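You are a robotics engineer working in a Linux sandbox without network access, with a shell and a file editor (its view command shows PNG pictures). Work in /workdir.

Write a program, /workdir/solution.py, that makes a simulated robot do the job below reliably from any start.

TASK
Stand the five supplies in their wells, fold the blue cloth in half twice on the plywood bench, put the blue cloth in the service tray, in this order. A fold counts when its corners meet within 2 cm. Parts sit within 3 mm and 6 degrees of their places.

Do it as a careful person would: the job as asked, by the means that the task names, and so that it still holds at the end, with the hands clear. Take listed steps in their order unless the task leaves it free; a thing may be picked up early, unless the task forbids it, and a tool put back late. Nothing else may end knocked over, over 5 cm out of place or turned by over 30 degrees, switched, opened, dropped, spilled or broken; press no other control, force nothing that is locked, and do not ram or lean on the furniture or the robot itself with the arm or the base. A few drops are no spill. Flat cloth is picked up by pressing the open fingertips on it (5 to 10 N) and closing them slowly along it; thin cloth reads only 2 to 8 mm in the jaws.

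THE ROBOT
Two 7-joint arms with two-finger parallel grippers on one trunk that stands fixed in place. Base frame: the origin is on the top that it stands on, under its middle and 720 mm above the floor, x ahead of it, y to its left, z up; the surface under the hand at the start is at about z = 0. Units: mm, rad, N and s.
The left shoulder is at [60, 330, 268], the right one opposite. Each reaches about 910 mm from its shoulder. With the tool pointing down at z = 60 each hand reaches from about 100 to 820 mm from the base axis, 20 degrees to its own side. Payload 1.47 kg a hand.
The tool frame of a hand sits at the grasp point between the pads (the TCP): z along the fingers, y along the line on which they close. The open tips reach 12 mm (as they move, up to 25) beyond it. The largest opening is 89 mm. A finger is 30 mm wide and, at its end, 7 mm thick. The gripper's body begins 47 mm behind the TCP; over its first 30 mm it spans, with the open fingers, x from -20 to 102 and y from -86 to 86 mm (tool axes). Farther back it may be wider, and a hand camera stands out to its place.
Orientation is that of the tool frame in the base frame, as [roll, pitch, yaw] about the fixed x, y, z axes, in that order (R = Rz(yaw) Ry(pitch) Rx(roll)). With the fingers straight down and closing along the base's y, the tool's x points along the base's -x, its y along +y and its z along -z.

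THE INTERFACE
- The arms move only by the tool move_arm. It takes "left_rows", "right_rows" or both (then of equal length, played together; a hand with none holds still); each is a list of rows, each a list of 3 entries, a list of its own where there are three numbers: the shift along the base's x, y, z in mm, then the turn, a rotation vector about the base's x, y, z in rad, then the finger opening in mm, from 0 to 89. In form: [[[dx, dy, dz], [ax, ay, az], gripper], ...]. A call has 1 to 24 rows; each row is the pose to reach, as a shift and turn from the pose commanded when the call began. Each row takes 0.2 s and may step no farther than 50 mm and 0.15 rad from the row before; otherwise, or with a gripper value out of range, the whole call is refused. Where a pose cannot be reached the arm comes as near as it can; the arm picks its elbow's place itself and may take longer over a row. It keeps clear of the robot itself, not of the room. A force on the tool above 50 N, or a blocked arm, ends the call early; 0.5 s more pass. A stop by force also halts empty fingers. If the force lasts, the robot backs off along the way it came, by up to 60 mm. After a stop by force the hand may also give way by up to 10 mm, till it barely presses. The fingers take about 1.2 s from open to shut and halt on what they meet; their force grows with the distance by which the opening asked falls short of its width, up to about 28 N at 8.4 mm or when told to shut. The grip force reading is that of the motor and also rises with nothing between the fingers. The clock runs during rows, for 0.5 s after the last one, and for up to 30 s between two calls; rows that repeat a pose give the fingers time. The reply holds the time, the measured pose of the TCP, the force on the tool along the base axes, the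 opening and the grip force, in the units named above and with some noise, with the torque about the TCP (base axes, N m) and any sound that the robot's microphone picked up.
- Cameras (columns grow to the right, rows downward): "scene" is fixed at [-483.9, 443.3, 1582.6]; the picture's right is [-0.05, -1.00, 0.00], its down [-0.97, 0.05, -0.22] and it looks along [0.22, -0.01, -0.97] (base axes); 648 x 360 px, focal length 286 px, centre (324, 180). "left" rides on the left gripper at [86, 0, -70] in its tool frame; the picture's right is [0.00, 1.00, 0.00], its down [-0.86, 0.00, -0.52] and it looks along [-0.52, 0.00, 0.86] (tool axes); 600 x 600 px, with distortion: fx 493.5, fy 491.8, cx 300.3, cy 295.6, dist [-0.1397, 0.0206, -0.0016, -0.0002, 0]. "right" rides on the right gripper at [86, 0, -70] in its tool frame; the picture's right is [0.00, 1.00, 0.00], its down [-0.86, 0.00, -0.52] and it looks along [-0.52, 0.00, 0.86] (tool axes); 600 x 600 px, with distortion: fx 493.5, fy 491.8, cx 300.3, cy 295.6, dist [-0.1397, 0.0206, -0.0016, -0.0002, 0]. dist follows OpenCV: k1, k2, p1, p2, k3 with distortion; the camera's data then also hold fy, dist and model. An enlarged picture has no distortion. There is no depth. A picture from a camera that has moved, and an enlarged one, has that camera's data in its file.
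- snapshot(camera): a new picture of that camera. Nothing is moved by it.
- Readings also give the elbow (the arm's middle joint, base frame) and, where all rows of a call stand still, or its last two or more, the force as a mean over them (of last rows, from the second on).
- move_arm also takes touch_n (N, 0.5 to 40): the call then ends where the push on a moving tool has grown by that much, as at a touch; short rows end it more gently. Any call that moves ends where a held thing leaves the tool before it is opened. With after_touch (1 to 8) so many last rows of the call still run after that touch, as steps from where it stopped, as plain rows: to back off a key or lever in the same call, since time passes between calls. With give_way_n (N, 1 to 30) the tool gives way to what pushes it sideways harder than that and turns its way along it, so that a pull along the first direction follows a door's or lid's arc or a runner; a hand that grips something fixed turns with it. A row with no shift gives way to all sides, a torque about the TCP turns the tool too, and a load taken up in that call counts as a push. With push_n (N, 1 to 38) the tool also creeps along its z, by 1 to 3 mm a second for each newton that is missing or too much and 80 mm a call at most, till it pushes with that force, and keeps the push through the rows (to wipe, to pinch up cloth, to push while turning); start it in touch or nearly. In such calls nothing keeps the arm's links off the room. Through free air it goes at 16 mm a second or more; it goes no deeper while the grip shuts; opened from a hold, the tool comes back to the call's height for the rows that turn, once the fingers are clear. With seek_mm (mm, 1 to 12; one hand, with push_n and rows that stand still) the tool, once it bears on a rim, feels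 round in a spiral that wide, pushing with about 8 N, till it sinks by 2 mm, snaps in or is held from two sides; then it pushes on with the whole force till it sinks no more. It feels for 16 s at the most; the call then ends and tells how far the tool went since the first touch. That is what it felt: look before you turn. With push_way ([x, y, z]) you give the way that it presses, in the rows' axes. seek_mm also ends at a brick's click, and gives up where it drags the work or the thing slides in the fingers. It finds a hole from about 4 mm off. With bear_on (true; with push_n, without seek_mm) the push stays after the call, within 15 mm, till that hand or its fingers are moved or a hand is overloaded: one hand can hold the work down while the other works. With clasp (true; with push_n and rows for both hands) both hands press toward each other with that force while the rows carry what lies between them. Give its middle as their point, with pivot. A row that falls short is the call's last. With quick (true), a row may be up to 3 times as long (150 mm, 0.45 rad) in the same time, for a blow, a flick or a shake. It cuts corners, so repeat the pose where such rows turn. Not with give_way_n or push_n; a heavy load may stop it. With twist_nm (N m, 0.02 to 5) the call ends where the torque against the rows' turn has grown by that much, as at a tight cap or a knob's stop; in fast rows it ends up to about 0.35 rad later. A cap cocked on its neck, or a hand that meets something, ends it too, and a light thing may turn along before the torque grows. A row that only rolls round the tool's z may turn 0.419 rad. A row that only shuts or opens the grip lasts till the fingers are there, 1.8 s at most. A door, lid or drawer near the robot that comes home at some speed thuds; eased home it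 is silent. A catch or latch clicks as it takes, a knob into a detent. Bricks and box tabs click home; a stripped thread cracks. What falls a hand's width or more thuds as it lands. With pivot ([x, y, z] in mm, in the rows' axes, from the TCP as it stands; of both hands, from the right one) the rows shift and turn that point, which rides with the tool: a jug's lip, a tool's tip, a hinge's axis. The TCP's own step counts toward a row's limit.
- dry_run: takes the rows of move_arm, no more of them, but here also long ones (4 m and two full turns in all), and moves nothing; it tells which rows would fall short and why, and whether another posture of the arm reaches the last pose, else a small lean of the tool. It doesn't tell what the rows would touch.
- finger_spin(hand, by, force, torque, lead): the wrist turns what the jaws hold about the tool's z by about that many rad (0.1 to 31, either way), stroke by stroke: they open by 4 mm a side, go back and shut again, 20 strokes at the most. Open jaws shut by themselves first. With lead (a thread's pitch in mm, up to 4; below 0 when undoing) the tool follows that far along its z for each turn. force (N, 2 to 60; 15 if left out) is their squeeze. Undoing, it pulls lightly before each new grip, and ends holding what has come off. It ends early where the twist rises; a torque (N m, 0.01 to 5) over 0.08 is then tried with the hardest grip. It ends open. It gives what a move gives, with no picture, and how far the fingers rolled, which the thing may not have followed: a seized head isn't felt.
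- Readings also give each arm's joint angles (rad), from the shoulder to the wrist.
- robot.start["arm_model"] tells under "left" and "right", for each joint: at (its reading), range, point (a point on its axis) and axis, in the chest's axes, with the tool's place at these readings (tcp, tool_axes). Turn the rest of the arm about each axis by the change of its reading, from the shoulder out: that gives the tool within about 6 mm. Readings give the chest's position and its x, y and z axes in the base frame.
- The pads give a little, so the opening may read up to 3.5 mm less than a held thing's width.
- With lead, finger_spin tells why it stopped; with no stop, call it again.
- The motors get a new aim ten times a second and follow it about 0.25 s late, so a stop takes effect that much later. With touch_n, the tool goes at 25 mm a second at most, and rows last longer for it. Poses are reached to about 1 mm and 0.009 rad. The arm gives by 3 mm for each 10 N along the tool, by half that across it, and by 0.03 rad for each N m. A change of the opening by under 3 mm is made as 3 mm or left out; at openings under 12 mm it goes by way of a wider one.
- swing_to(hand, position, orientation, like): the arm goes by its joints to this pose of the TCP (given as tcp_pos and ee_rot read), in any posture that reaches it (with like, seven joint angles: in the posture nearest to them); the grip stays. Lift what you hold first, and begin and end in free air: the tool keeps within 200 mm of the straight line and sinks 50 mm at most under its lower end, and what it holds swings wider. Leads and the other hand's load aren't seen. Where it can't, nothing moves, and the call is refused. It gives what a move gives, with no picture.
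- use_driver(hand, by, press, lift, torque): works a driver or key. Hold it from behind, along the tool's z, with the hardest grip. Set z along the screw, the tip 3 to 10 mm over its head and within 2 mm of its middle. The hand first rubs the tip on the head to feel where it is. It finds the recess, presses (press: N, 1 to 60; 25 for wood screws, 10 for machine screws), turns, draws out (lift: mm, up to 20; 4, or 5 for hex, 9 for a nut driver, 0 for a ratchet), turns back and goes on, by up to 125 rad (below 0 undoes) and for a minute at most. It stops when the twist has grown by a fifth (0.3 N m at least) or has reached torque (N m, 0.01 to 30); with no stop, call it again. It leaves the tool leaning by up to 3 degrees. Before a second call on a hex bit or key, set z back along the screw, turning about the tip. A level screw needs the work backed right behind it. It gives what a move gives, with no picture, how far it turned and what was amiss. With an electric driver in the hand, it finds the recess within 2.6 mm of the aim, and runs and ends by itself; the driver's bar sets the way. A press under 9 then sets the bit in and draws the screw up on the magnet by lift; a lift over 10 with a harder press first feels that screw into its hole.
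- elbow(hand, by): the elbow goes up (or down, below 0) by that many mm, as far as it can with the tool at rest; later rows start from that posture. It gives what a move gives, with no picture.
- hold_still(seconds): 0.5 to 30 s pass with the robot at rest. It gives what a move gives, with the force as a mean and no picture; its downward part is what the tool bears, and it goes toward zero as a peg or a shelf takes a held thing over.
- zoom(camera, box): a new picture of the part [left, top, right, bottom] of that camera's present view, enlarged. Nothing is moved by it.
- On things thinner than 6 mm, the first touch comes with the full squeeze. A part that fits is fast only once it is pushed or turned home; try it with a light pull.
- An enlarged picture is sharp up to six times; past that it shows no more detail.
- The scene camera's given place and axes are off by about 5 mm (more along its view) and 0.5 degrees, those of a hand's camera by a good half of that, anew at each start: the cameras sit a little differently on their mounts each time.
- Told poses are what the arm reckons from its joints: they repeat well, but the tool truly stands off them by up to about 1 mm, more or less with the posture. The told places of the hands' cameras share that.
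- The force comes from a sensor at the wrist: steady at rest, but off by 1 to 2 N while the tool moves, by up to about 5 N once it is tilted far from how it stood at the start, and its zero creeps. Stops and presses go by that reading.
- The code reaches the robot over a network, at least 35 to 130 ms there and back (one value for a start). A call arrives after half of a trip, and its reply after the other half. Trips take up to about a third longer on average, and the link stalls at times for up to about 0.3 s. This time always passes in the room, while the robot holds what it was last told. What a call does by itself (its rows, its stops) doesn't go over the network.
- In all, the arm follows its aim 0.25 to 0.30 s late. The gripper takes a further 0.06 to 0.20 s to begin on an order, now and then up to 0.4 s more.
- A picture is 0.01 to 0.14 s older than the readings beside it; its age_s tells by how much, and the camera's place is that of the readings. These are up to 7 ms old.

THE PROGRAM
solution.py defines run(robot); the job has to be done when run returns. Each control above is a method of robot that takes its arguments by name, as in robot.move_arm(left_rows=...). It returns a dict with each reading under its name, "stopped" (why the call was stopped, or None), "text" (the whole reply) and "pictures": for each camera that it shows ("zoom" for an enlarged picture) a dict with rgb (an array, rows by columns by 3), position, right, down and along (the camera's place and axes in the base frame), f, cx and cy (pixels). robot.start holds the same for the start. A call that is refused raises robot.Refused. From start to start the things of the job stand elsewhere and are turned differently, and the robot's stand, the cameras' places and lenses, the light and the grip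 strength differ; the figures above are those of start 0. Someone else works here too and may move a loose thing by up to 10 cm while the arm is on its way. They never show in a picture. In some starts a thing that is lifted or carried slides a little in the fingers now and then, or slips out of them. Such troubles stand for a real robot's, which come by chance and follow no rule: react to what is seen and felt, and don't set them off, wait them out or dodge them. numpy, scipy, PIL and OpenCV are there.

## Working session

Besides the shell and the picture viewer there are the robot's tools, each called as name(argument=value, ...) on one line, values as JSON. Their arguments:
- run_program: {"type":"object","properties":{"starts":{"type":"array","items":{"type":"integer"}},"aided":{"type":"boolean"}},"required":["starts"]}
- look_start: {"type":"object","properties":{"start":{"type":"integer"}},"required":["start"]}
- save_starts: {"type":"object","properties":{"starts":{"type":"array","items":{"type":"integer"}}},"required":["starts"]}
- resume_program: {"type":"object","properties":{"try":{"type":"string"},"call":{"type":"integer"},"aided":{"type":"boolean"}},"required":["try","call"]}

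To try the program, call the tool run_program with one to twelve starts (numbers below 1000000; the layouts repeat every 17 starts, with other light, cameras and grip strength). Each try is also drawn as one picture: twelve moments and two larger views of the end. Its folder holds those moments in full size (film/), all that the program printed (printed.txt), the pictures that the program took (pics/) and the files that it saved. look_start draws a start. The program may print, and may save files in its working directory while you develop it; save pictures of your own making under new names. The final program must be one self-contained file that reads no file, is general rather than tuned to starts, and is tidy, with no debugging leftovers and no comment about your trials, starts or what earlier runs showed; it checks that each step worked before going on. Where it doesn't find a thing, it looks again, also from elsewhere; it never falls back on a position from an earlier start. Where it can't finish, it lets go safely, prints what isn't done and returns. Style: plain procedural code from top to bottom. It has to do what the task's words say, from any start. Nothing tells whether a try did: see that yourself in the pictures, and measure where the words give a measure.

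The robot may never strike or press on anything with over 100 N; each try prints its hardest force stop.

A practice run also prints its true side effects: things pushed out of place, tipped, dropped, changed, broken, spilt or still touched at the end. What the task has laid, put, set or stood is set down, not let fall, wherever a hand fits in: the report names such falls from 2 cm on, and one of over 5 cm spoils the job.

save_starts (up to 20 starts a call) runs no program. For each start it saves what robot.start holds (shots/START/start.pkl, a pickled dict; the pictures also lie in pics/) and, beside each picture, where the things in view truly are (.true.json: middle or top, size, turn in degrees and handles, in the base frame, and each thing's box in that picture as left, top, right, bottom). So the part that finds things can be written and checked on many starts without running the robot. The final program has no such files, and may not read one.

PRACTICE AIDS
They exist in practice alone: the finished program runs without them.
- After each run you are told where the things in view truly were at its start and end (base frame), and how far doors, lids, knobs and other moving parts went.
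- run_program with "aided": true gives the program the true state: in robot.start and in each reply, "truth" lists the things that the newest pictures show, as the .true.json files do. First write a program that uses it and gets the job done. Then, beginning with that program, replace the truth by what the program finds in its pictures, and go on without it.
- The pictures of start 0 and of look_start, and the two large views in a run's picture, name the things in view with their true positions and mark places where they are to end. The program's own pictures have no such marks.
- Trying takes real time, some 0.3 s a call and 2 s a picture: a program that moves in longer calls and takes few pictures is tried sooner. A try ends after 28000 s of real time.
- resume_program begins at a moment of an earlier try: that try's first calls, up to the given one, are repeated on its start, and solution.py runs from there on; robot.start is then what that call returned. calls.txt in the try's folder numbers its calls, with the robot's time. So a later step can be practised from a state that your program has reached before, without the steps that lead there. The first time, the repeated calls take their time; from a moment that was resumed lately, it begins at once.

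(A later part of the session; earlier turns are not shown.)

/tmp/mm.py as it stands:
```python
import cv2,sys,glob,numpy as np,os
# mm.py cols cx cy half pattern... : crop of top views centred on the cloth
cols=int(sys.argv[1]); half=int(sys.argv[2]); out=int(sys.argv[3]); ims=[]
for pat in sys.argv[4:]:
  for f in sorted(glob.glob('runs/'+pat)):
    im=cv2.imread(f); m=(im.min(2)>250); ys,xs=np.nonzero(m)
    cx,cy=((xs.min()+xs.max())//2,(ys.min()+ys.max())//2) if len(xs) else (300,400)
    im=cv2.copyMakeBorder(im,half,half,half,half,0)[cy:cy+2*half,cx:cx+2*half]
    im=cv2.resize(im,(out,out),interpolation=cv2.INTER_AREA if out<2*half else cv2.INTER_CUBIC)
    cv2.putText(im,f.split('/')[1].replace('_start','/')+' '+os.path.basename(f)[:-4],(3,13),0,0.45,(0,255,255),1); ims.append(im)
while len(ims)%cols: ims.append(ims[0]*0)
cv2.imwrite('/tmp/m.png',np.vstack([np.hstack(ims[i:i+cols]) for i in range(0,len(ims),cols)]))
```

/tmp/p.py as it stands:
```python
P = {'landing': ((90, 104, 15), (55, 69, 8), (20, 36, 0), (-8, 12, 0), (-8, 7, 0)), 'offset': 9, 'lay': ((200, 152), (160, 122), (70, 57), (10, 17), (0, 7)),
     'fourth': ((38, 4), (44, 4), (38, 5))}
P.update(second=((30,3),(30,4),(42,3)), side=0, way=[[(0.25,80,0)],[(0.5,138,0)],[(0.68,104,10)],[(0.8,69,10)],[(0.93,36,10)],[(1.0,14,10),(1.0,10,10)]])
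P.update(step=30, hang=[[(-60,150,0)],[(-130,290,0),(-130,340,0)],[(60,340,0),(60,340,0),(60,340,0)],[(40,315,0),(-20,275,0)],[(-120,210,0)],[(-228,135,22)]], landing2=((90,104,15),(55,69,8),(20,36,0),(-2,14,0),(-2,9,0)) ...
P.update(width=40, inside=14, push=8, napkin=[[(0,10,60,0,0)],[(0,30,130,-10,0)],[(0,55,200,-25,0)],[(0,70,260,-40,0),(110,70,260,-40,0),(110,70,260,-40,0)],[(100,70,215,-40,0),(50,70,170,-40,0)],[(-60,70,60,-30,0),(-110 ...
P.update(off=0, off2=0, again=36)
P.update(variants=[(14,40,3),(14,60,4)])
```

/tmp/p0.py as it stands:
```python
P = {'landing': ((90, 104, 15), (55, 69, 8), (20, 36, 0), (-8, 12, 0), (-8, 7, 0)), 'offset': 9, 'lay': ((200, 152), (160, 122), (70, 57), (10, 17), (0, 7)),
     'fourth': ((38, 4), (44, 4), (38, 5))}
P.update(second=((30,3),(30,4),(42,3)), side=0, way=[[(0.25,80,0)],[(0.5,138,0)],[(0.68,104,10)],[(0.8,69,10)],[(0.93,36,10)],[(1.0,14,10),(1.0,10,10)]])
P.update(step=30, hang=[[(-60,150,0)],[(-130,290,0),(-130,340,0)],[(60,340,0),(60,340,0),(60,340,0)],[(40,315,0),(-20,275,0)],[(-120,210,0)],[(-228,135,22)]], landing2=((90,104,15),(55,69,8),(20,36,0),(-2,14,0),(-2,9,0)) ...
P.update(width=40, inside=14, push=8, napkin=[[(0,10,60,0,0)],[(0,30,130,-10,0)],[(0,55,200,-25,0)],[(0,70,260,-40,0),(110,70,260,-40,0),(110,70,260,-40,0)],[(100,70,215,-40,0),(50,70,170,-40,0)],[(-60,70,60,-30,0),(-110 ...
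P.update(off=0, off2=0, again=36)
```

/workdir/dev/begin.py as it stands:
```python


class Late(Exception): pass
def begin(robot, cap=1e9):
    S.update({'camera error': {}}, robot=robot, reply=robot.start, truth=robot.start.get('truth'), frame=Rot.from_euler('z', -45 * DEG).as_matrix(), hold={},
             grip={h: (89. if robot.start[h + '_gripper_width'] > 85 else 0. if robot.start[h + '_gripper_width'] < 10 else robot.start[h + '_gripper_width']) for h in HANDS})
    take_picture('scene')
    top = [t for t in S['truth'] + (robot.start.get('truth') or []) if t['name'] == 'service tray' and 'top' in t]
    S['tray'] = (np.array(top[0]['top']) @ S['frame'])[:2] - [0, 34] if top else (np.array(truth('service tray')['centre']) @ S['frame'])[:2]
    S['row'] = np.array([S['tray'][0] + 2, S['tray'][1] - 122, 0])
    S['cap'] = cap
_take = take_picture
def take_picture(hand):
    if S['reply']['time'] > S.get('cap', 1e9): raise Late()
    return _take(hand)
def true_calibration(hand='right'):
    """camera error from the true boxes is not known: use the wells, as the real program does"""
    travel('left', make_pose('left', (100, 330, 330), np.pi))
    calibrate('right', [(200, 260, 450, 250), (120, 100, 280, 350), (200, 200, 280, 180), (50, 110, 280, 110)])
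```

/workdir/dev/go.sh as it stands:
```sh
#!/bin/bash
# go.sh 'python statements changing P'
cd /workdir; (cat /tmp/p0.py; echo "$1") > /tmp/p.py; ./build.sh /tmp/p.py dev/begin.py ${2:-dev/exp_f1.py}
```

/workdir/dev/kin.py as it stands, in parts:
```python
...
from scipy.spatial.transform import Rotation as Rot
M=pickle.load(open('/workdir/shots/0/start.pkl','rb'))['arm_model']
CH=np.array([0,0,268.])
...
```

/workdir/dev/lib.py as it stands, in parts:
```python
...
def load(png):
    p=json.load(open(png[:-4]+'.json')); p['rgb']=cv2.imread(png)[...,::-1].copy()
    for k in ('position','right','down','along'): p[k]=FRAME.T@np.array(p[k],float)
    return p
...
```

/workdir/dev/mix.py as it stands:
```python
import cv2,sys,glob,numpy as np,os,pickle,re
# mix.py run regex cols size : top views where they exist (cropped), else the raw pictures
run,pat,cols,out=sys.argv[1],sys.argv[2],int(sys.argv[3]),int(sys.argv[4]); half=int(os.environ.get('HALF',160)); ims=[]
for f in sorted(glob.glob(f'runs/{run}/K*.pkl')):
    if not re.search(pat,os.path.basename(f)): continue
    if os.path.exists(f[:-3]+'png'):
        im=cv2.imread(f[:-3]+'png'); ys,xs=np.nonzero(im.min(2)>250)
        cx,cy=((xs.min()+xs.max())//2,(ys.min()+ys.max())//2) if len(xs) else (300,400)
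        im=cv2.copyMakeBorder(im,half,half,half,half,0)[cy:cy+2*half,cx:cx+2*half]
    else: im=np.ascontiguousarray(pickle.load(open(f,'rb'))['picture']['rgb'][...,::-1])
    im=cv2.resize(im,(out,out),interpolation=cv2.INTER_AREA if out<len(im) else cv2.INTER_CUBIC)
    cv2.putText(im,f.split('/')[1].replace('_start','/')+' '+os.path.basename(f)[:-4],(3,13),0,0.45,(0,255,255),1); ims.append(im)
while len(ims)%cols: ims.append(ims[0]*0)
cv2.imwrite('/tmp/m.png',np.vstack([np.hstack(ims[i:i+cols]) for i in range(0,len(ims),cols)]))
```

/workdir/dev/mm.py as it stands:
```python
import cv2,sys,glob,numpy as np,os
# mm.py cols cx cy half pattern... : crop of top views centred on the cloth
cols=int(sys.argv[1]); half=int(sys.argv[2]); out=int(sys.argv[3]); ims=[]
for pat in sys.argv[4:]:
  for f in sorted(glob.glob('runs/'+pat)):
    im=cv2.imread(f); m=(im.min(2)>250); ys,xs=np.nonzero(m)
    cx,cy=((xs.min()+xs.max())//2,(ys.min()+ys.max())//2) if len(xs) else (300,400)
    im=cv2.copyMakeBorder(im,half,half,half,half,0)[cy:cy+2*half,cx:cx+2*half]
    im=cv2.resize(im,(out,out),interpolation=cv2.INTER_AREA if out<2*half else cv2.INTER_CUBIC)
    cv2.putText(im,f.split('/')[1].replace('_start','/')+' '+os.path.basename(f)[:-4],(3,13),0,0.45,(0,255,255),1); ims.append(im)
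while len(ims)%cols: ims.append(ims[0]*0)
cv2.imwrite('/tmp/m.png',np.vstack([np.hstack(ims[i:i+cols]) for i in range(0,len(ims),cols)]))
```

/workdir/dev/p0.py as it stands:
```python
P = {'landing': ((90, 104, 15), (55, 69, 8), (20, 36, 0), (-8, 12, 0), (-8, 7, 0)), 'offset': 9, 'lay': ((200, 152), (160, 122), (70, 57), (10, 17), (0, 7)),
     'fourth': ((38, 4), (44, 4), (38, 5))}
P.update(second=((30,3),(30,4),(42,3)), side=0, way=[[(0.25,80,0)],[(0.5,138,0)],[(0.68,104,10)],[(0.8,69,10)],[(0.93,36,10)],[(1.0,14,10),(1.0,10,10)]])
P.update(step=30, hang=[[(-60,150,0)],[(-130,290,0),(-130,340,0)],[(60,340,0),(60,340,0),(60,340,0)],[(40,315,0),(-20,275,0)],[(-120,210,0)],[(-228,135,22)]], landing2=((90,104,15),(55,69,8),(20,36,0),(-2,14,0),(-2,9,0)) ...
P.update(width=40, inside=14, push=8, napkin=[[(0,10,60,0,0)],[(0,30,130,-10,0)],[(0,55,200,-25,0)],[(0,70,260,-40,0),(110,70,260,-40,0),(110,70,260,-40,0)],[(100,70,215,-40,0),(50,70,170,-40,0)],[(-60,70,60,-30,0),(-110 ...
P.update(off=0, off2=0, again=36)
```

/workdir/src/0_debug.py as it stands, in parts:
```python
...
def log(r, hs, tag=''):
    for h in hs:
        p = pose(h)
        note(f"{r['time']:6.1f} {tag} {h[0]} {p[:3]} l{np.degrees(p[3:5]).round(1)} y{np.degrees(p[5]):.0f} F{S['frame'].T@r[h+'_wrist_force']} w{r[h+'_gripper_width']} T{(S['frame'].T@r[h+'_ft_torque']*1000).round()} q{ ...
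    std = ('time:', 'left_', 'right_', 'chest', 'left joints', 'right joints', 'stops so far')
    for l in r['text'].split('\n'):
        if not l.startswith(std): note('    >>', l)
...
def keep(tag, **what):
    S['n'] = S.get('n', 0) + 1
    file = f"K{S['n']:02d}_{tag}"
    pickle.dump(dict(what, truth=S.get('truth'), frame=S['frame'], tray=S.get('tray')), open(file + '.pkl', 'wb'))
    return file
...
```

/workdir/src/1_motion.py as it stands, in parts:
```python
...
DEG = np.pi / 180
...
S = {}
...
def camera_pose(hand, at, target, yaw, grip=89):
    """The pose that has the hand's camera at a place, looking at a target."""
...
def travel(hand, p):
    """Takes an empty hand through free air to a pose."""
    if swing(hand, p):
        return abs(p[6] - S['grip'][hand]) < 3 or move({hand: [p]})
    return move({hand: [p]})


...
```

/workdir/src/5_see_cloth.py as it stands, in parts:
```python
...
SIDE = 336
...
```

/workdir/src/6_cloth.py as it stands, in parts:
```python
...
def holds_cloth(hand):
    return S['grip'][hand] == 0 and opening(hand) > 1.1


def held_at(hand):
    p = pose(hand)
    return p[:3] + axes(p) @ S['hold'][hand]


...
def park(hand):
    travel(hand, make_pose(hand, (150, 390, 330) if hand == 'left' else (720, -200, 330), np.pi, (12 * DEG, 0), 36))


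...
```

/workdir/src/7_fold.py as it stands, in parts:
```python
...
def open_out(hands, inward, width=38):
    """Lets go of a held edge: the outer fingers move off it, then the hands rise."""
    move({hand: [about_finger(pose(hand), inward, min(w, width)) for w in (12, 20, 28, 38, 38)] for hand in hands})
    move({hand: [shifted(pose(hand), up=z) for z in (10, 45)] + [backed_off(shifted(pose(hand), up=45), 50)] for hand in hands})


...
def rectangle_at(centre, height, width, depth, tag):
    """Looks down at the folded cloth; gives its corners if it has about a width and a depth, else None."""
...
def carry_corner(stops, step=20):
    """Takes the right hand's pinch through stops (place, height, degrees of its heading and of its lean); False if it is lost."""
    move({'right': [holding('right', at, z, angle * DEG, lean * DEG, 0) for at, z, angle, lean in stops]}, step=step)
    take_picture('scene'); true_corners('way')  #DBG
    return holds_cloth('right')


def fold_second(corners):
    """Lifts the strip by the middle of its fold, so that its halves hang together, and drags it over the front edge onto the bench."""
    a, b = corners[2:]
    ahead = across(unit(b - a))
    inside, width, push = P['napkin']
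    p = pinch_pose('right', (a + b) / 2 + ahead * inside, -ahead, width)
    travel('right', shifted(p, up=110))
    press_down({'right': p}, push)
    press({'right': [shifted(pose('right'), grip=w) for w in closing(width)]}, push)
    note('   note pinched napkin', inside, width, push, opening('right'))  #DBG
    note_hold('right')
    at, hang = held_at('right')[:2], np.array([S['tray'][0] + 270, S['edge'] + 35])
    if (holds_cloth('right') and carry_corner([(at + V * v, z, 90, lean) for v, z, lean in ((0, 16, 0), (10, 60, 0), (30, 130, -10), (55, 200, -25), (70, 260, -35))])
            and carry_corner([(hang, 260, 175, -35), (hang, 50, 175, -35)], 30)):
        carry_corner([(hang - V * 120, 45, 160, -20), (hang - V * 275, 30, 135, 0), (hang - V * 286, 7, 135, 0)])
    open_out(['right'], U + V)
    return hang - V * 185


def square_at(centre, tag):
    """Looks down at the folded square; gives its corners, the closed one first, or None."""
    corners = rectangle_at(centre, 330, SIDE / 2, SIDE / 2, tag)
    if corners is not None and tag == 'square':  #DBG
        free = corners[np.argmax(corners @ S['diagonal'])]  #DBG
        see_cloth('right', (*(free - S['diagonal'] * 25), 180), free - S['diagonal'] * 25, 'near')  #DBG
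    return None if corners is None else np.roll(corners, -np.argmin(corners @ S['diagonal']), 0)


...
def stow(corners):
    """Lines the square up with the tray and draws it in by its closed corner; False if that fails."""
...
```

View /tmp/m.png

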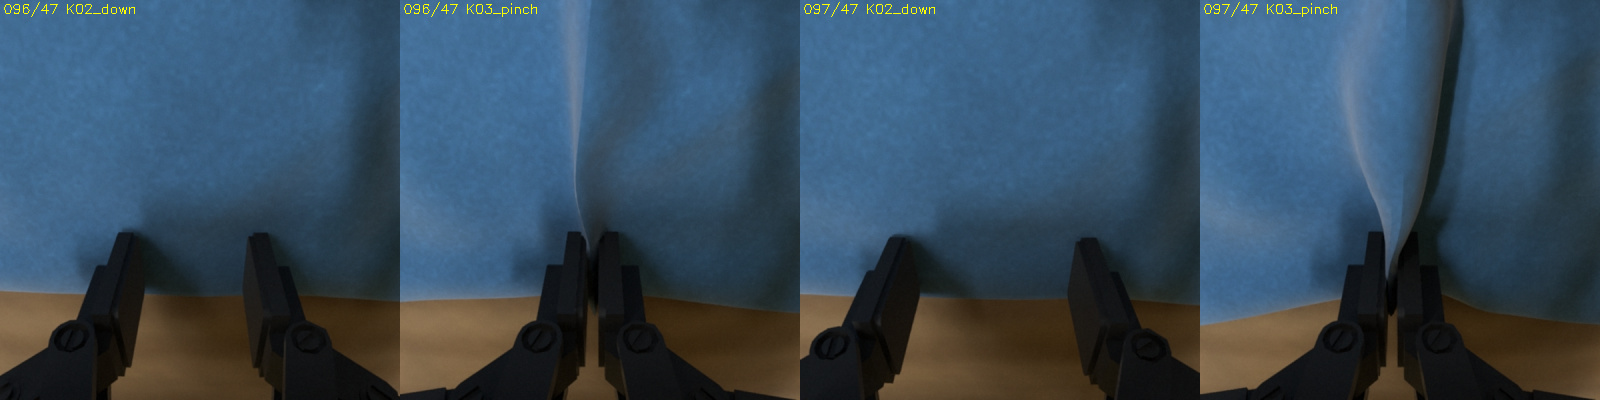

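```bash
cd /workdir; cat > dev/exp_q3.py <<'E'
def variant():
    k = int(open('/workdir/dev/count').read()); open('/workdir/dev/count', 'w').write(str(k + 1))
    P.update(P['variants'][k % len(P['variants'])]); print(P['variants'][k % len(P['variants'])])
def run(robot):
    begin(robot); variant()
    S['edge'] = S['tray'][1] + 248
    S['work'] = np.array([max(S['tray'][0], 345), min(S['edge'], 368)])
    S['diagonal'] = V
    corners = rectangle_at(np.array([S['work'][0] + 323, S['edge'] - 150]), 420, SIDE, SIDE / 2, 'strip')
    corners = square_at(fold_second(corners), 'square')
    if P.get('stow') and corners is not None: stow(corners)
E
cat > dev/res.sh <<'E'
#!/bin/bash
for r in "$@"; do echo "$(head -1 runs/$r/printed.txt) $(grep -h 'note pinched napkin' runs/$r/log.txt | awk '{print $NF}') $(ORDER=${ORDER:-[1,2,3,0]} python3 dev/errs.py $r | grep -vE 'strip|ready')"; done
E
chmod +x dev/res.sh; echo 0 > dev/count; dev/go.sh "P.update(variants=[dict(napkin=v) for v in [(14,40,3),(14,28,3),(8,28,3),(14,40,1.5)]])" dev/exp_q3.py
```

```text
(no output)
```

resume_program(try="091_start47", call=92, aided=true)

```text
start 47: the program ran to its end; ended at 244 s after 23 calls; force stops 0; side effects: none; picture: runs/098_start47/film.png
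truly, at the start (base frame, mm): contact spray can middle [101.0, 124.0, 62.0], turned 129.0 degrees; flux bottle middle [318.0, 120.0, 16.0], turned 134.0 degrees; solder tube middle [179.0, -13.0, 47.0], turned -146.0 degrees; paste jar middle [223.0, 130.0, 36.0], turned 120.0 degrees; blue cloth middle [591.0, -548.0, 19.0], its own corners [[650.0, -647.0, 12.0], [660.0, -549.0, 1.0], [571.0, -490.0, 1.0], [484.0, -640.0, 1.0]], 23% lying open; plywood bench top [99.0, -184.0, 0.0], turned 135.0 degrees; service tray top [335.0, -117.0, 4.0], turned 135.0 degrees; service tray middle [311.0, -141.0, 15.0], turned 135.0 degrees; supplies mat middle [160.0, 68.0, 6.0], turned 134.0 degrees
truly, at the end (base frame, mm): contact spray can middle [101.0, 124.0, 62.0], turned 129.0 degrees; flux bottle middle [318.0, 120.0, 16.0], turned 134.0 degrees; solder tube middle [179.0, -13.0, 47.0], turned -146.0 degrees; glue tube middle [150.0, 64.0, 42.0], turned -146.0 degrees; paste jar middle [223.0, 130.0, 36.0], turned 120.0 degrees; blue cloth middle [576.0, -270.0, 4.0], its own corners [[647.0, -182.0, 4.0], [657.0, -196.0, 1.0], [672.0, -204.0, 2.0], [670.0, -198.0, 5.0]], 27% lying open; plywood bench top [99.0, -184.0, 0.0], turned 135.0 degrees; service tray top [335.0, -117.0, 4.0], turned 135.0 degrees; service tray middle [311.0, -141.0, 15.0], turned 135.0 degrees; supplies mat middle [160.0, 68.0, 6.0], turned 134.0 degrees
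{'napkin': (14, 40, 3)}
```

resume_program(try="091_start47", call=92, aided=true)

```text
start 47: the program ran to its end; ended at 237 s after 21 calls; force stops 0; side effects: none; picture: runs/099_start47/film.png
truly, at the start (base frame, mm): contact spray can middle [101.0, 124.0, 62.0], turned 129.0 degrees; flux bottle middle [318.0, 120.0, 16.0], turned 134.0 degrees; solder tube middle [179.0, -13.0, 47.0], turned -146.0 degrees; paste jar middle [223.0, 130.0, 36.0], turned 120.0 degrees; blue cloth middle [591.0, -548.0, 19.0], its own corners [[650.0, -647.0, 12.0], [660.0, -549.0, 1.0], [571.0, -490.0, 1.0], [484.0, -640.0, 1.0]], 23% lying open; plywood bench top [99.0, -184.0, 0.0], turned 135.0 degrees; service tray top [335.0, -117.0, 4.0], turned 135.0 degrees; service tray middle [311.0, -141.0, 15.0], turned 135.0 degrees; supplies mat middle [160.0, 68.0, 6.0], turned 134.0 degrees
truly, at the end (base frame, mm): contact spray can middle [101.0, 124.0, 62.0], turned 129.0 degrees; flux bottle middle [318.0, 120.0, 16.0], turned 134.0 degrees; solder tube middle [179.0, -13.0, 47.0], turned -146.0 degrees; glue tube middle [150.0, 64.0, 42.0], turned -146.0 degrees; paste jar middle [223.0, 130.0, 36.0], turned 120.0 degrees; blue cloth middle [576.0, -268.0, 6.0], its own corners [[631.0, -172.0, 3.0], [626.0, -165.0, 1.0], [689.0, -222.0, 4.0], [688.0, -228.0, 8.0]], 29% lying open; plywood bench top [99.0, -184.0, 0.0], turned 135.0 degrees; service tray top [335.0, -117.0, 4.0], turned 135.0 degrees; service tray middle [311.0, -141.0, 15.0], turned 135.0 degrees; supplies mat middle [160.0, 68.0, 6.0], turned 134.0 degrees
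{'napkin': (14, 28, 3)}
```

resume_program(try="091_start47", call=92, aided=true)

```text
start 47: the program ran to its end; ended at 245 s after 23 calls; force stops 0; side effects: none; picture: runs/100_start47/film.png
truly, at the start (base frame, mm): contact spray can middle [101.0, 124.0, 62.0], turned 129.0 degrees; flux bottle middle [318.0, 120.0, 16.0], turned 134.0 degrees; solder tube middle [179.0, -13.0, 47.0], turned -146.0 degrees; paste jar middle [223.0, 130.0, 36.0], turned 120.0 degrees; blue cloth middle [591.0, -548.0, 19.0], its own corners [[650.0, -647.0, 12.0], [660.0, -549.0, 1.0], [571.0, -490.0, 1.0], [484.0, -640.0, 1.0]], 23% lying open; plywood bench top [99.0, -184.0, 0.0], turned 135.0 degrees; service tray top [335.0, -117.0, 4.0], turned 135.0 degrees; service tray middle [311.0, -141.0, 15.0], turned 135.0 degrees; supplies mat middle [160.0, 68.0, 6.0], turned 134.0 degrees
truly, at the end (base frame, mm): contact spray can middle [101.0, 124.0, 62.0], turned 129.0 degrees; flux bottle middle [318.0, 120.0, 16.0], turned 134.0 degrees; solder tube middle [179.0, -13.0, 47.0], turned -146.0 degrees; glue tube middle [150.0, 64.0, 42.0], turned -146.0 degrees; paste jar middle [223.0, 130.0, 36.0], turned 120.0 degrees; blue cloth middle [568.0, -255.0, 4.0], its own corners [[631.0, -160.0, 6.0], [634.0, -166.0, 1.0], [651.0, -176.0, 3.0], [652.0, -176.0, 9.0]], 27% lying open; plywood bench top [99.0, -184.0, 0.0], turned 135.0 degrees; service tray top [335.0, -117.0, 4.0], turned 135.0 degrees; service tray middle [311.0, -141.0, 15.0], turned 135.0 degrees; supplies mat middle [160.0, 68.0, 6.0], turned 134.0 degrees
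{'napkin': (8, 28, 3)}
```

resume_program(try="091_start47", call=92, aided=true)

```text
start 47: the program ran to its end; ended at 245 s after 21 calls; force stops 0; side effects: none; picture: runs/101_start47/film.png
truly, at the start (base frame, mm): contact spray can middle [101.0, 124.0, 62.0], turned 129.0 degrees; flux bottle middle [318.0, 120.0, 16.0], turned 134.0 degrees; solder tube middle [179.0, -13.0, 47.0], turned -146.0 degrees; paste jar middle [223.0, 130.0, 36.0], turned 120.0 degrees; blue cloth middle [591.0, -548.0, 19.0], its own corners [[650.0, -647.0, 12.0], [660.0, -549.0, 1.0], [571.0, -490.0, 1.0], [484.0, -640.0, 1.0]], 23% lying open; plywood bench top [99.0, -184.0, 0.0], turned 135.0 degrees; service tray top [335.0, -117.0, 4.0], turned 135.0 degrees; service tray middle [311.0, -141.0, 15.0], turned 135.0 degrees; supplies mat middle [160.0, 68.0, 6.0], turned 134.0 degrees
truly, at the end (base frame, mm): contact spray can middle [101.0, 124.0, 62.0], turned 129.0 degrees; flux bottle middle [318.0, 120.0, 16.0], turned 134.0 degrees; solder tube middle [179.0, -13.0, 47.0], turned -146.0 degrees; glue tube middle [150.0, 64.0, 42.0], turned -146.0 degrees; paste jar middle [223.0, 130.0, 36.0], turned 120.0 degrees; blue cloth middle [578.0, -270.0, 6.0], its own corners [[645.0, -189.0, 1.0], [652.0, -194.0, 1.0], [688.0, -222.0, 4.0], [687.0, -226.0, 10.0]], 27% lying open; plywood bench top [99.0, -184.0, 0.0], turned 135.0 degrees; service tray top [335.0, -117.0, 4.0], turned 135.0 degrees; service tray middle [311.0, -141.0, 15.0], turned 135.0 degrees; supplies mat middle [160.0, 68.0, 6.0], turned 134.0 degrees
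{'napkin': (14, 40, 1.5)}
```

```bash
cd /workdir; dev/res.sh $(ls runs | tail -4); python3 dev/mix.py '*' 'XXX' 4 400 2>/dev/null; python3 dev/mm.py 4 150 400 '09[89]*/K*square.png' '10[01]*/K*square.png'
```

```text
{'napkin': (14, 40, 3)} 3.6 098   47
    242 square TL(  5,-14,  1) BL( -3,  1,  2) BR(  3, -1,  5) TR( 19,-24,  4) max  33 flat  33  [181 164 169 181.] [16,4,3,11] 296
{'napkin': (14, 28, 3)} 2.0 099   47
    237 square TL( 60,-63,  1) BL(  3,  0,  4) BR( -3, -0,  8) TR( 53,-57,  3) max  89 flat  89  [183 228 158 164.] [1,54,0,3] 3144
{'napkin': (8, 28, 3)} 3.3 100   47
    243 square TL( 10,-17,  1) BL( -0, -0,  3) BR(  0,  0,  9) TR( 16,-21,  6) max  26 flat  26  [174 183 165 168.] [5,17,2,9] 2921
{'napkin': (14, 40, 1.5)} 7.6 101   47
    245 square TL( 30,-36,  1) BL(  2,  0,  4) BR( -2, -0, 10) TR( 34,-43,  1) max  57 flat  56  [154 207 164 178.] [3,31,1,8] 2920
```

View /tmp/m.png

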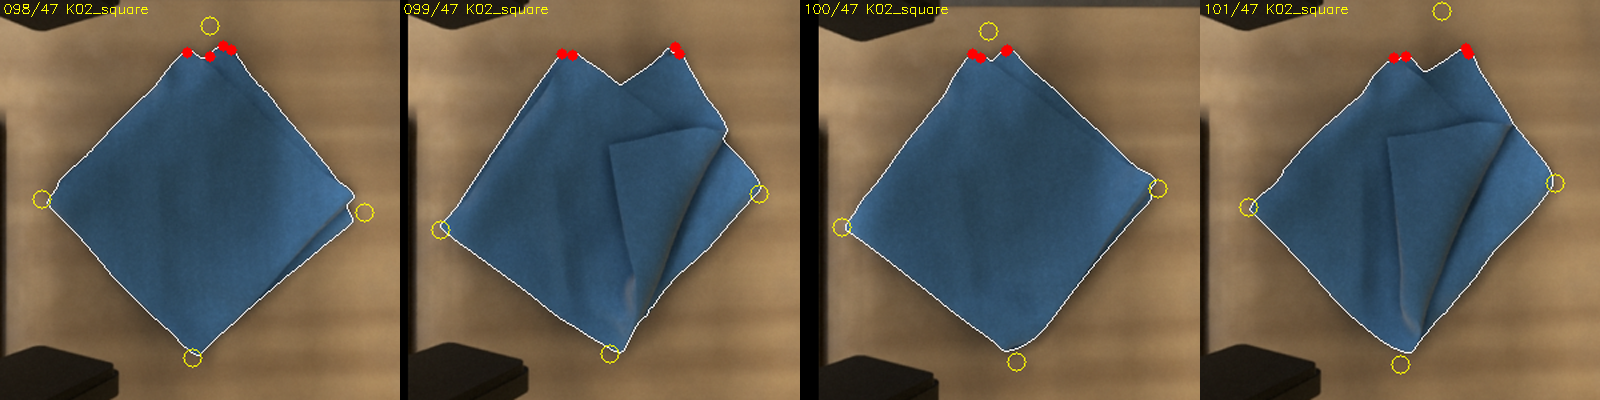

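```bash
cd /workdir; grep -A14 "note pinched napkin" runs/098_start47/log.txt | cut -c1-200; grep -A8 "note pinched napkin" runs/091_start34/log.txt | cut -c1-200;  grep -B3 -A8 -m1 "CLOTH way" runs/091_start34/log.txt | cut -c1-200; cat dev/exp_n5.py | tail -32
```

```text
   note pinched napkin 14 40 3 3.6
 222.9  r [664.3 228.9 278.1] l[  8.5 -26. ] y268 F[-0.6 -0.2 -0.2] w3.6 T[ 42. -42.   0.] q[0.6, 0.7, -0.6, 1.1, -0.0, 1.7, -0.7]
   CLOTH way 223 [[675, 222, 45], [639, 209, 48], [655, 209, 33], [665, 206, 35]] [38, 22, 11, 21, 26, 29] 0.11 269.0
 228.3  r [576.9 404.   67.9] l[34.6 -3.2] y355 F[-0.1  0.1 -0.1] w3.3 T[ 28. -28.   0.] q[0.8, 0.8, -0.4, 1.5, -0.4, 0.8, -1.5]
   CLOTH way 228 [[585, 412, -166], [605, 377, -163], [615, 392, -174], [612, 402, -173]] [40, 21, 10, 29, 37, 28] 0.11 62.0
 232.3  r [591.4 118.3  33.3] l[0.3 0.3] y315 F[1.  0.  6.3] w3.6 T[ 42. -85.   0.] q[0.3, 0.3, -0.3, 2.4, 0.2, 0.5, -1.7]
   CLOTH way 232 [[586, 329, 4], [603, 326, 1], [619, 331, 2], [614, 334, 4]] [17, 17, 7, 28, 33, 13] 0.27 22.0
 234.0  r [577.5 106.1  30.1] l[0.1 0.1] y315 F[0.2 0.2 0.1] w37.6 T[-28.  -0. -10.] q[0.3, 0.2, -0.3, 2.4, 0.1, 0.5, -1.7]
 235.5  r [577.8 105.4 124.6] l[0.1 0.1] y315 F[-0.   0.1  0.4] w37.6 T[-28. -14. -20.] q[0.3, -0.0, -0.3, 2.4, -0.0, 0.8, -1.6]
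 236.3 swing l [149.8 390.1 330.2] l[12.  0.] y180 F[-0.3  0.1 -0.1] w38.3 T[ -7. -49.  10.] q[-0.4, -0.7, 0.6, 2.3, 0.5, 1.3, -0.8]
 240.7 swing r [551.8 218.1 225.9] l[31.  -0.1] y180 F[-0.1  0.2  0.3] w37.6 T[  0. -14. -10.] q[1.0, -0.1, -0.7, 2.2, -0.7, 0.9, 1.6]
 242.1  r [552.6 217.6 225.8] l[31.2  0.1] y180 F[-0.   0.1  0.1] w88.8 T[  0. -28. -10.] q[1.0, -0.1, -0.7, 2.2, -0.7, 0.9, 1.6]
   CLOTH square 242 [[586, 329, 4], [603, 326, 1], [619, 331, 2], [614, 334, 5]] [17, 17, 7, 28, 33, 14] 0.27 22.0
   note sides square [181. 164. 169. 181.] [16, 4, 3, 11] 29638
 243.8 swing r [567.1 323.6  75.5] l[31.3 -0.2] y180 F[-0.1  0.4  0. ] w88.8 T[-42. -42. -10.] q[0.8, 0.5, -0.4, 1.9, -0.6, 0.6, 1.7]
 185.8  r [696.3 155.2  35.6] l[-0.1 -0.2] y270 F[-0.   0.1 -0.1] w4.0 T[-14.  14. -20.] q[-0.4, 0.5, 0.3, 1.9, -0.3, 0.7, -0.7]
   note pinched right 40.0 4.0
 189.6  r [691.7 233.6 279.3] l[ 11.4 -23.4] y268 F[ 0.7  0.8 -0.9] w4.0 T[-57.  14. -10.] q[0.0, 0.6, 0.2, 1.0, -0.5, 1.7, -0.5]
   CLOTH way 190 [[671, 271, 50], [669, 277, 52], [663, 279, 57], [681, 268, 58]] [7, 8, 21, 13, 13, 16] 0.09 274.0
 195.2  r [627.7 407.6  68.3] l[34.6 -3.1] y355 F[-0.8  0.6 -1.3] w4.0 T[ -42. -141.  -70.] q[0.2, 0.9, 0.3, 1.3, -1.0, 1.0, -1.3]
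   CLOTH way 195 [[621, 390, -167], [612, 385, -166], [607, 378, -160], [619, 401, -161]] [10, 10, 25, 12, 19, 18] 0.09 67.0
 199.2  r [640.  121.3  30.5] l[ 0.1 -0. ] y315 F[-0.6  0.6  3.3] w4.0 T[ 35. -35.  50.] q[-0.6, 0.4, 0.5, 2.2, -0.4, 0.6, -1.4]
   CLOTH way 199 [[622, 335, 4], [615, 335, 1], [609, 332, 2], [623, 332, 10]] [8, 7, 16, 7, 14, 12] 0.25 22.0
 201.0  r [628.2 108.2  28.7] l[0.2 0.2] y315 F[-0.   0.3  0.1] w38.4 T[-14. -14.   0.] q[-0.6, 0.4, 0.5, 2.3, -0.4, 0.6, -1.4]
 202.7  r [627.1 108.3 124.6] l[0.3 0.3] y315 F[-0.1  0.2 -0.1] w38.4 T[-35.  -7. -10.] q[-0.7, 0.1, 0.7, 2.2, -0.1, 0.8, -1.6]
 203.5 swing l [150.  389.5 329.8] l[12.   0.1] y180 F[ 0.1 -0.3  0.5] w37.6 T[42. 14. 10.] q[-0.4, -0.7, 0.6, 2.3, 0.5, 1.3, -0.8]
 207.8 swing r [602.6 220.9 225.5] l[31.2  0. ] y180 F[-0.8  0.5 -0.7] w38.4 T[ -57. -156.  -50.] q[-0.3, 0.0, 0.6, 2.1, -0.7, 0.8, 1.5]
    take_picture('scene'); true_corners('way')

def run(robot):
    begin(robot)
    S['edge'] = S['tray'][1] + 248
    goal = np.array([S['tray'][0] + 185, S['edge'] - 200])
    corners = corners_of(look_at_cloth(goal + 70, 330, 'square'))
    line = way(27 * DEG)
    end = compartment() + [-80, -38]
    goal = end + line * (268 + 118)
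    slide(corners, goal, heading(line) - heading(corners[0] - corners[2]))
    corners = corners_of(look_at_cloth(goal - [20, 40], 330, 'square'))
    tip, inward = corners[2], unit(corners[0] - corners[2])
    depth, width = P['depth'], P['again']
    p = pinch_pose('right', tip + inward * (depth - width / 2), -across(inward), width)
    p = make_pose('right', p[:3], heading(across(inward)) + np.pi, grip=width)
    travel('right', shifted(p, up=110))
    press_down({'right': about_finger(p, inward, width, P['roll'] * DEG)}, P['push'])
    press({'right': [about_finger(pose('right'), inward, w) for w in closing(width)]}, P['push'])
    note_hold('right'); note('   note pinched', opening('right'))
    keep('way', picture=take_picture('right'))
    at, S['edge grips'] = held_at('right')[:2], {'right': (0, 0)}
    angle = heading(across(inward)) / DEG
    napkin([(at, 25, angle, 0), (at - line * 10, 55, angle, 0)], 16)
    napkin([(end + line * 190, P['z'], 117, 0), (end + line * 130, P['z'], 117, 0)], 16)
    keep('way', picture=take_picture('right'))
    napkin([(end + line * 60, 45, 117, 0)], 16)
    napkin([(end + line * 10, 22, 117, 0), (end, FLOOR_Z + 7, 117, 0)], 16)
    move({'right': [about_finger(pose('right'), line, w) for w in (12, 20, 20)]})
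    move({'right': [shifted(pose('right'), up=z) for z in (10, 45, 100)]})
    travel('right', camera_pose('right', np.array([*(compartment() + [110, 80]), 340]), [*compartment(), 0], np.pi))
    keep('tray', picture=take_picture('right')); true_corners('tray')
```

```bash
cd /workdir; python3 - <<'E'
import pickle,glob
s=pickle.load(open(glob.glob('shots/*/start.pkl')[0],'rb'))
m=s['arm_model']['right']; print([ [round(x,2) for x in j['range']] for j in (m['joints'] if 'joints' in m else m)])
s=open('/workdir/src/7_fold.py').read()
old=s[s.index("    if (holds_cloth('right') and carry_corner([(at + V * v"):s.index("    open_out(['right'], U + V)")]
new='''    if (holds_cloth('right') and carry_corner([(at + [u, v], z, yaw, lean) for u, v, z, yaw, lean in P['lift']]) and side_view() and
            carry_corner([(hang + V * v, z, yaw, lean) for v, z, yaw, lean in P['drag'][:2]], 30)):
        carry_corner([(hang + V * v, z, yaw, lean) for v, z, yaw, lean in P['drag'][2:]])
'''
open('/workdir/src/7_fold.py','w').write(s.replace(old,new))
E
cat >> dev/begin.py <<'E'
def side_view():
    if P.get('watch'):
        at = held_at('right')
        travel('left', camera_pose('left', np.array([at[0] - 330, at[1] + 60, 200]), [at[0], at[1], 150], 180 * DEG))
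        keep('hang', picture=take_picture('left'))
        park('left')
    return True
E
cat >> dev/p0.py <<'E'
P.update(lift=[(0,0,16,90,0),(0,10,60,90,0),(0,30,130,90,-10),(0,55,200,90,-25),(0,70,260,90,-35)], drag=[(0,260,175,-35),(0,50,175,-35),(-120,45,160,-20),(-275,30,135,0),(-286,7,135,0)])
STEEP = dict(lift=[(0,0,16,90,0),(0,-5,50,90,-12),(-10,-20,110,90,-35),(-25,-45,180,90,-55),(-35,-60,260,90,-60)], drag=[(0,260,175,-60),(0,70,175,-50),(-120,50,165,-30),(-275,30,135,0),(-286,7,135,0)])
E
cp dev/p0.py /tmp/p0.py; echo 0 > dev/count; dev/go.sh "P.update(STEEP, watch=1, variants=[dict(napkin=v) for v in [(14,40,8),(14,40,4)]])" dev/exp_q3.py
```

```text
Traceback (most recent call last):
  File "<stdin>", line 3, in <module>
TypeError: string indices must be integers, not 'str'
```

resume_program(try="091_start47", call=92, aided=true)

```text
start 47: the program ran to its end; ended at 243 s after 23 calls; force stops 0; side effects: none; picture: runs/102_start47/film.png
truly, at the start (base frame, mm): contact spray can middle [101.0, 124.0, 62.0], turned 129.0 degrees; flux bottle middle [318.0, 120.0, 16.0], turned 134.0 degrees; solder tube middle [179.0, -13.0, 47.0], turned -146.0 degrees; paste jar middle [223.0, 130.0, 36.0], turned 120.0 degrees; blue cloth middle [591.0, -548.0, 19.0], its own corners [[650.0, -647.0, 12.0], [660.0, -549.0, 1.0], [571.0, -490.0, 1.0], [484.0, -640.0, 1.0]], 23% lying open; plywood bench top [99.0, -184.0, 0.0], turned 135.0 degrees; service tray top [335.0, -117.0, 4.0], turned 135.0 degrees; service tray middle [311.0, -141.0, 15.0], turned 135.0 degrees; supplies mat middle [160.0, 68.0, 6.0], turned 134.0 degrees
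truly, at the end (base frame, mm): contact spray can middle [101.0, 124.0, 62.0], turned 129.0 degrees; flux bottle middle [318.0, 120.0, 16.0], turned 134.0 degrees; solder tube middle [179.0, -13.0, 47.0], turned -146.0 degrees; glue tube middle [150.0, 64.0, 42.0], turned -146.0 degrees; paste jar middle [223.0, 130.0, 36.0], turned 120.0 degrees; blue cloth middle [568.0, -264.0, 5.0], its own corners [[644.0, -183.0, 9.0], [638.0, -180.0, 1.0], [639.0, -165.0, 4.0], [660.0, -196.0, 5.0]], 27% lying open; plywood bench top [99.0, -184.0, 0.0], turned 135.0 degrees; service tray top [335.0, -117.0, 4.0], turned 135.0 degrees; service tray middle [311.0, -141.0, 15.0], turned 135.0 degrees; supplies mat middle [160.0, 68.0, 6.0], turned 134.0 degrees
{'napkin': (14, 40, 8)}
```

resume_program(try="091_start47", call=92, aided=true)

```text
start 47: the program ran to its end; ended at 240 s after 23 calls; force stops 0; side effects: none; picture: runs/103_start47/film.png
truly, at the start (base frame, mm): contact spray can middle [101.0, 124.0, 62.0], turned 129.0 degrees; flux bottle middle [318.0, 120.0, 16.0], turned 134.0 degrees; solder tube middle [179.0, -13.0, 47.0], turned -146.0 degrees; paste jar middle [223.0, 130.0, 36.0], turned 120.0 degrees; blue cloth middle [591.0, -548.0, 19.0], its own corners [[650.0, -647.0, 12.0], [660.0, -549.0, 1.0], [571.0, -490.0, 1.0], [484.0, -640.0, 1.0]], 23% lying open; plywood bench top [99.0, -184.0, 0.0], turned 135.0 degrees; service tray top [335.0, -117.0, 4.0], turned 135.0 degrees; service tray middle [311.0, -141.0, 15.0], turned 135.0 degrees; supplies mat middle [160.0, 68.0, 6.0], turned 134.0 degrees
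truly, at the end (base frame, mm): contact spray can middle [101.0, 124.0, 62.0], turned 129.0 degrees; flux bottle middle [318.0, 120.0, 16.0], turned 134.0 degrees; solder tube middle [179.0, -13.0, 47.0], turned -146.0 degrees; glue tube middle [150.0, 64.0, 42.0], turned -146.0 degrees; paste jar middle [223.0, 130.0, 36.0], turned 120.0 degrees; blue cloth middle [567.0, -260.0, 4.0], its own corners [[636.0, -171.0, 11.0], [638.0, -173.0, 1.0], [647.0, -178.0, 4.0], [644.0, -175.0, 10.0]], 26% lying open; plywood bench top [99.0, -184.0, 0.0], turned 135.0 degrees; service tray top [335.0, -117.0, 4.0], turned 135.0 degrees; service tray middle [311.0, -141.0, 15.0], turned 135.0 degrees; supplies mat middle [160.0, 68.0, 6.0], turned 134.0 degrees
{'napkin': (14, 40, 4)}
```

```bash
cd /workdir; dev/res.sh $(ls runs | tail -2); grep -A10 "note pinched napkin" runs/$(ls runs | tail -1)/log.txt | cut -c1-170; python3 dev/mix.py '10[23]*' 'hang|square' 4 400
```

```text
{'napkin': (14, 40, 8)} 3.3 102   47
    242 square TL(  1,-12,  1) BL( 15,-10,  4) BR(-15, 10,  5) TR( -2, -5,  9) max  37 flat  37  [185 177 163 168.] [1,16,5,7] 3001
{'napkin': (14, 40, 4)} 4.0 103   47
    238 square TL(  4, -8,  1) BL( -1,  1,  4) BR(  1, -1, 10) TR(  5, -9, 11) max  14 flat  12  [168 173 169 168.] [1,4,5,1] 28548
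   note pinched napkin 14 40 4 4.0
 218.5  r [664.3 229.  277.8] l[  8.1 -26.3] y268 F[ 0.1  0.  -0.3] w4.0 T[14. 14.  0.] q[0.6, 0.7, -0.6, 1.0, -0.0, 1.7, -0.8]
   CLOTH way 218 [[703, 270, 56], [651, 235, 54], [663, 255, 44], [684, 264, 48]] [63, 26, 23, 22, 45, 45] 0.1 274.0
 223.9  r [577.7 404.9  68.2] l[34.6 -2.7] y355 F[-0.   0.1  0. ] w4.0 T[ 35.  -7. -40.] q[0.8, 0.8, -0.4, 1.5, -0.4, 0.8, -1.5]
   CLOTH way 224 [[562, 441, -158], [576, 395, -162], [571, 422, -167], [572, 432, -164]] [48, 28, 10, 14, 22, 37] 0.1 67.0
 227.8  r [589.5 117.2  29.5] l[-0.1 -0.1] y315 F[-0.5  0.2  2.1] w4.0 T[ 35. -21.  60.] q[0.3, 0.3, -0.3, 2.4, 0.2, 0.5, -1.7]
   CLOTH way 228 [[571, 329, 12], [573, 329, 1], [583, 332, 4], [580, 332, 10]] [11, 11, 7, 10, 15, 12] 0.25 18.0
 229.6  r [577.4 104.8  28.9] l[-0.1 -0.1] y315 F[0.1 0.1 0.3] w37.6 T[  7. -21.   0.] q[0.3, 0.2, -0.3, 2.4, 0.1, 0.5, -1.7]
 231.2  r [577.6 105.6 123.9] l[-0.1 -0.1] y315 F[0.  0.  0.1] w37.6 T[ 14. -14. -10.] q[0.3, 0.0, -0.3, 2.4, 0.0, 0.8, -1.6]
 232.1 swing l [149.9 390.  330.2] l[12.  0.] y180 F[-0.6  0.1  0. ] w38.3 T[-14. -85.  10.] q[-0.4, -0.7, 0.6, 2.3, 0.5, 1.3, -0.8]
 236.4 swing r [552.1 218.1 225.7] l[31.2  0.1] y180 F[-0.   0.1  0.2] w37.6 T[ -7. -21. -10.] q[1.0, -0.1, -0.6, 2.2, -0.7, 0.9, 1.6]
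```

View /tmp/m.png

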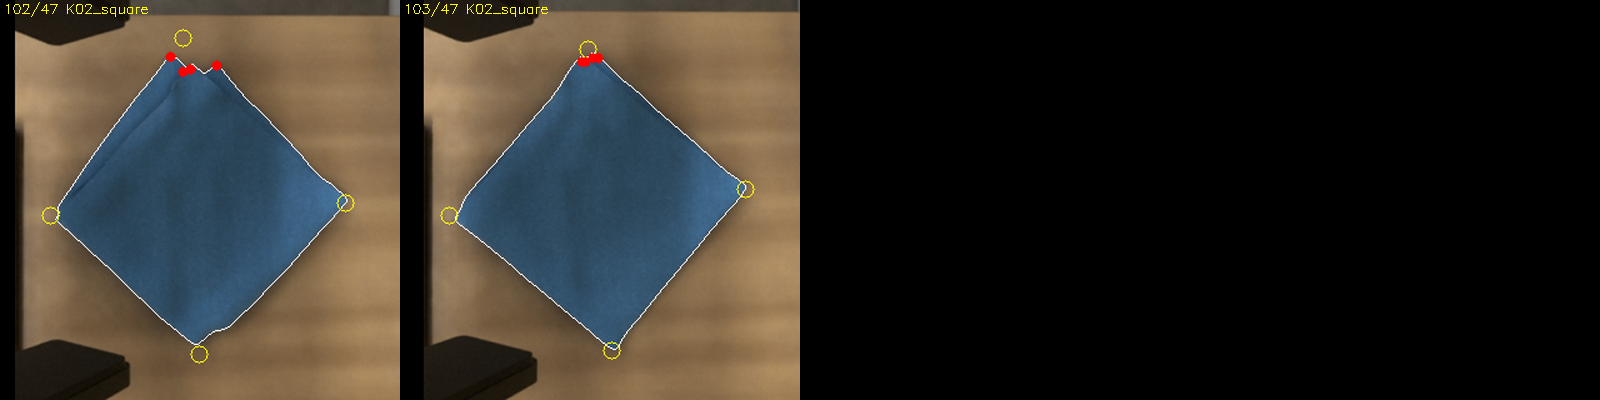

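```bash
cd /workdir; python3 - <<'E' && echo 0 > dev/count && dev/go.sh "P.update(STEEP, watch=1, variants=[dict(napkin=v) for v in [(14,40,8),(14,40,4)]])" dev/exp_q3.py
s=open('/workdir/src/7_fold.py').read()
old=s[s.index("    if (holds_cloth('right') and carry_corner([(at + V * v"):s.index("    open_out(['right'], U + V)")]
new='''    if (holds_cloth('right') and carry_corner([(at + [u, v], z, yaw, lean) for u, v, z, yaw, lean in P['lift']]) and side_view() and
            carry_corner([(hang + V * v, z, yaw, lean) for v, z, yaw, lean in P['drag'][:2]], 30)):
        carry_corner([(hang + V * v, z, yaw, lean) for v, z, yaw, lean in P['drag'][2:]])
'''
s=s.replace(old,new).replace("if corners is not None and tag == 'square':  #DBG","if corners is not None and tag == 'square' and P.get('near'):  #DBG")
open('/workdir/src/7_fold.py','w').write(s)
E
grep -c side_view solution.py
```

```text
2
```

resume_program(try="091_start47", call=92, aided=true)

```text
start 47: the program ran to its end; ended at 254 s after 27 calls; force stops 0; side effects: none; picture: runs/104_start47/film.png
truly, at the start (base frame, mm): contact spray can middle [101.0, 124.0, 62.0], turned 129.0 degrees; flux bottle middle [318.0, 120.0, 16.0], turned 134.0 degrees; solder tube middle [179.0, -13.0, 47.0], turned -146.0 degrees; paste jar middle [223.0, 130.0, 36.0], turned 120.0 degrees; blue cloth middle [591.0, -548.0, 19.0], its own corners [[650.0, -647.0, 12.0], [660.0, -549.0, 1.0], [571.0, -490.0, 1.0], [484.0, -640.0, 1.0]], 23% lying open; plywood bench top [99.0, -184.0, 0.0], turned 135.0 degrees; service tray top [335.0, -117.0, 4.0], turned 135.0 degrees; service tray middle [311.0, -141.0, 15.0], turned 135.0 degrees; supplies mat middle [160.0, 68.0, 6.0],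 turned 134.0 degrees
truly, at the end (base frame, mm): contact spray can middle [101.0, 124.0, 62.0], turned 129.0 degrees; flux bottle middle [318.0, 120.0, 16.0], turned 134.0 degrees; solder tube middle [179.0, -13.0, 47.0], turned -146.0 degrees; paste jar middle [223.0, 130.0, 36.0], turned 120.0 degrees; blue cloth middle [563.0, -259.0, 6.0], its own corners [[641.0, -185.0, 8.0], [632.0, -174.0, 1.0], [639.0, -169.0, 6.0], [656.0, -197.0, 5.0]], 25% lying open; plywood bench top [99.0, -184.0, 0.0], turned 135.0 degrees; service tray top [335.0, -117.0, 4.0], turned 135.0 degrees; service tray middle [311.0, -141.0, 15.0], turned 135.0 degrees; supplies mat middle [160.0, 68.0, 6.0], turned 134.0 degrees
{'napkin': (14, 40, 8)}
```

```bash
cd /workdir; dev/res.sh $(ls runs | tail -1); grep -A12 "note pinched napkin" runs/$(ls runs | tail -1)/log.txt | cut -c1-170; python3 dev/mix.py '104*' 'hang|square' 2 500
```

```text
{'napkin': (14, 40, 8)} 3.3 104   47
    254 square TL(  9,-15,  1) BL( 14, -9,  6) BR(-14,  9,  5) TR( -2, -7,  8) max  33 flat  33  [168 178 154 158.] [1,14,4,4] 2684
   note pinched napkin 14 40 8 3.3
 223.6  r [632.1 109.1 266.1] l[ -0.1 -60.2] y270 F[-0.3 -0.1  0. ] w2.6 T[ 64. -92.  20.] q[0.6, 0.8, -0.7, 1.2, -0.3, 2.0, -0.9]
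   CLOTH way 224 [[639, 74, 45], [598, 77, 46], [615, 85, 30], [629, 63, 41]] [42, 25, 28, 16, 31, 35] 0.11 265.0
swing refused [395.  103.6 161.3   1.7   0.4   4.3  89. ] it found no way there; nothing moved
   note CAN left (33, 'paste jar', [395.0, 104.0, 161.0])
 228.4  l [313.5 198.5 217.6] l[69.4 16.3] y224 F[-0.4  0.1  0.3] w73.9 T[  0. -14. -30.] q[-0.4, -1.9, 1.6, 2.5, 2.3, 0.6, 0.0]
    >> left hand out of reach, approached as far as the arm can: row 15 (row 15: the arm would meet the robot's body; short by 20.0 mm and 0.087 rad)
 231.5 swing l [149.5 390.5 329.6] l[12.1 -0.3] y180 F[-0.4  0.1  0.1] w73.9 T[ -7. -64.  10.] q[-0.4, -0.7, 0.6, 2.3, 0.5, 1.3, -0.8]
 232.9  l [150.5 389.7 330.7] l[11.7  0.1] y180 F[-0.4  0.1  0. ] w36.0 T[ -7. -64.  10.] q[-0.4, -0.7, 0.6, 2.3, 0.5, 1.3, -0.8]
 238.3  r [571.1 404.5 218.2] l[57.1 -4.9] y355 F[-0.   0.1  0. ] w2.6 T[ 35. -21.  10.] q[0.9, 0.7, -0.5, 1.5, -0.8, 1.1, -1.3]
 240.0  r [572.2 405.2  83. ] l[49.7 -4.5] y355 F[-0.2  0.2  0.2] w2.6 T[28. 14.  0.] q[0.9, 0.8, -0.4, 1.5, -0.7, 0.9, -1.2]
   CLOTH way 240 [[578, 411, -141], [556, 369, -136], [561, 390, -156], [587, 402, -147]] [47, 30, 29, 14, 30, 46] 0.1 79.0
 244.1  r [590.6 116.7  30.5] l[-0.1  0.2] y315 F[-0.2  0.6  3.6] w2.6 T[ 28. -42.  10.] q[0.2, 0.3, -0.2, 2.4, 0.1, 0.5, -1.7]
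```

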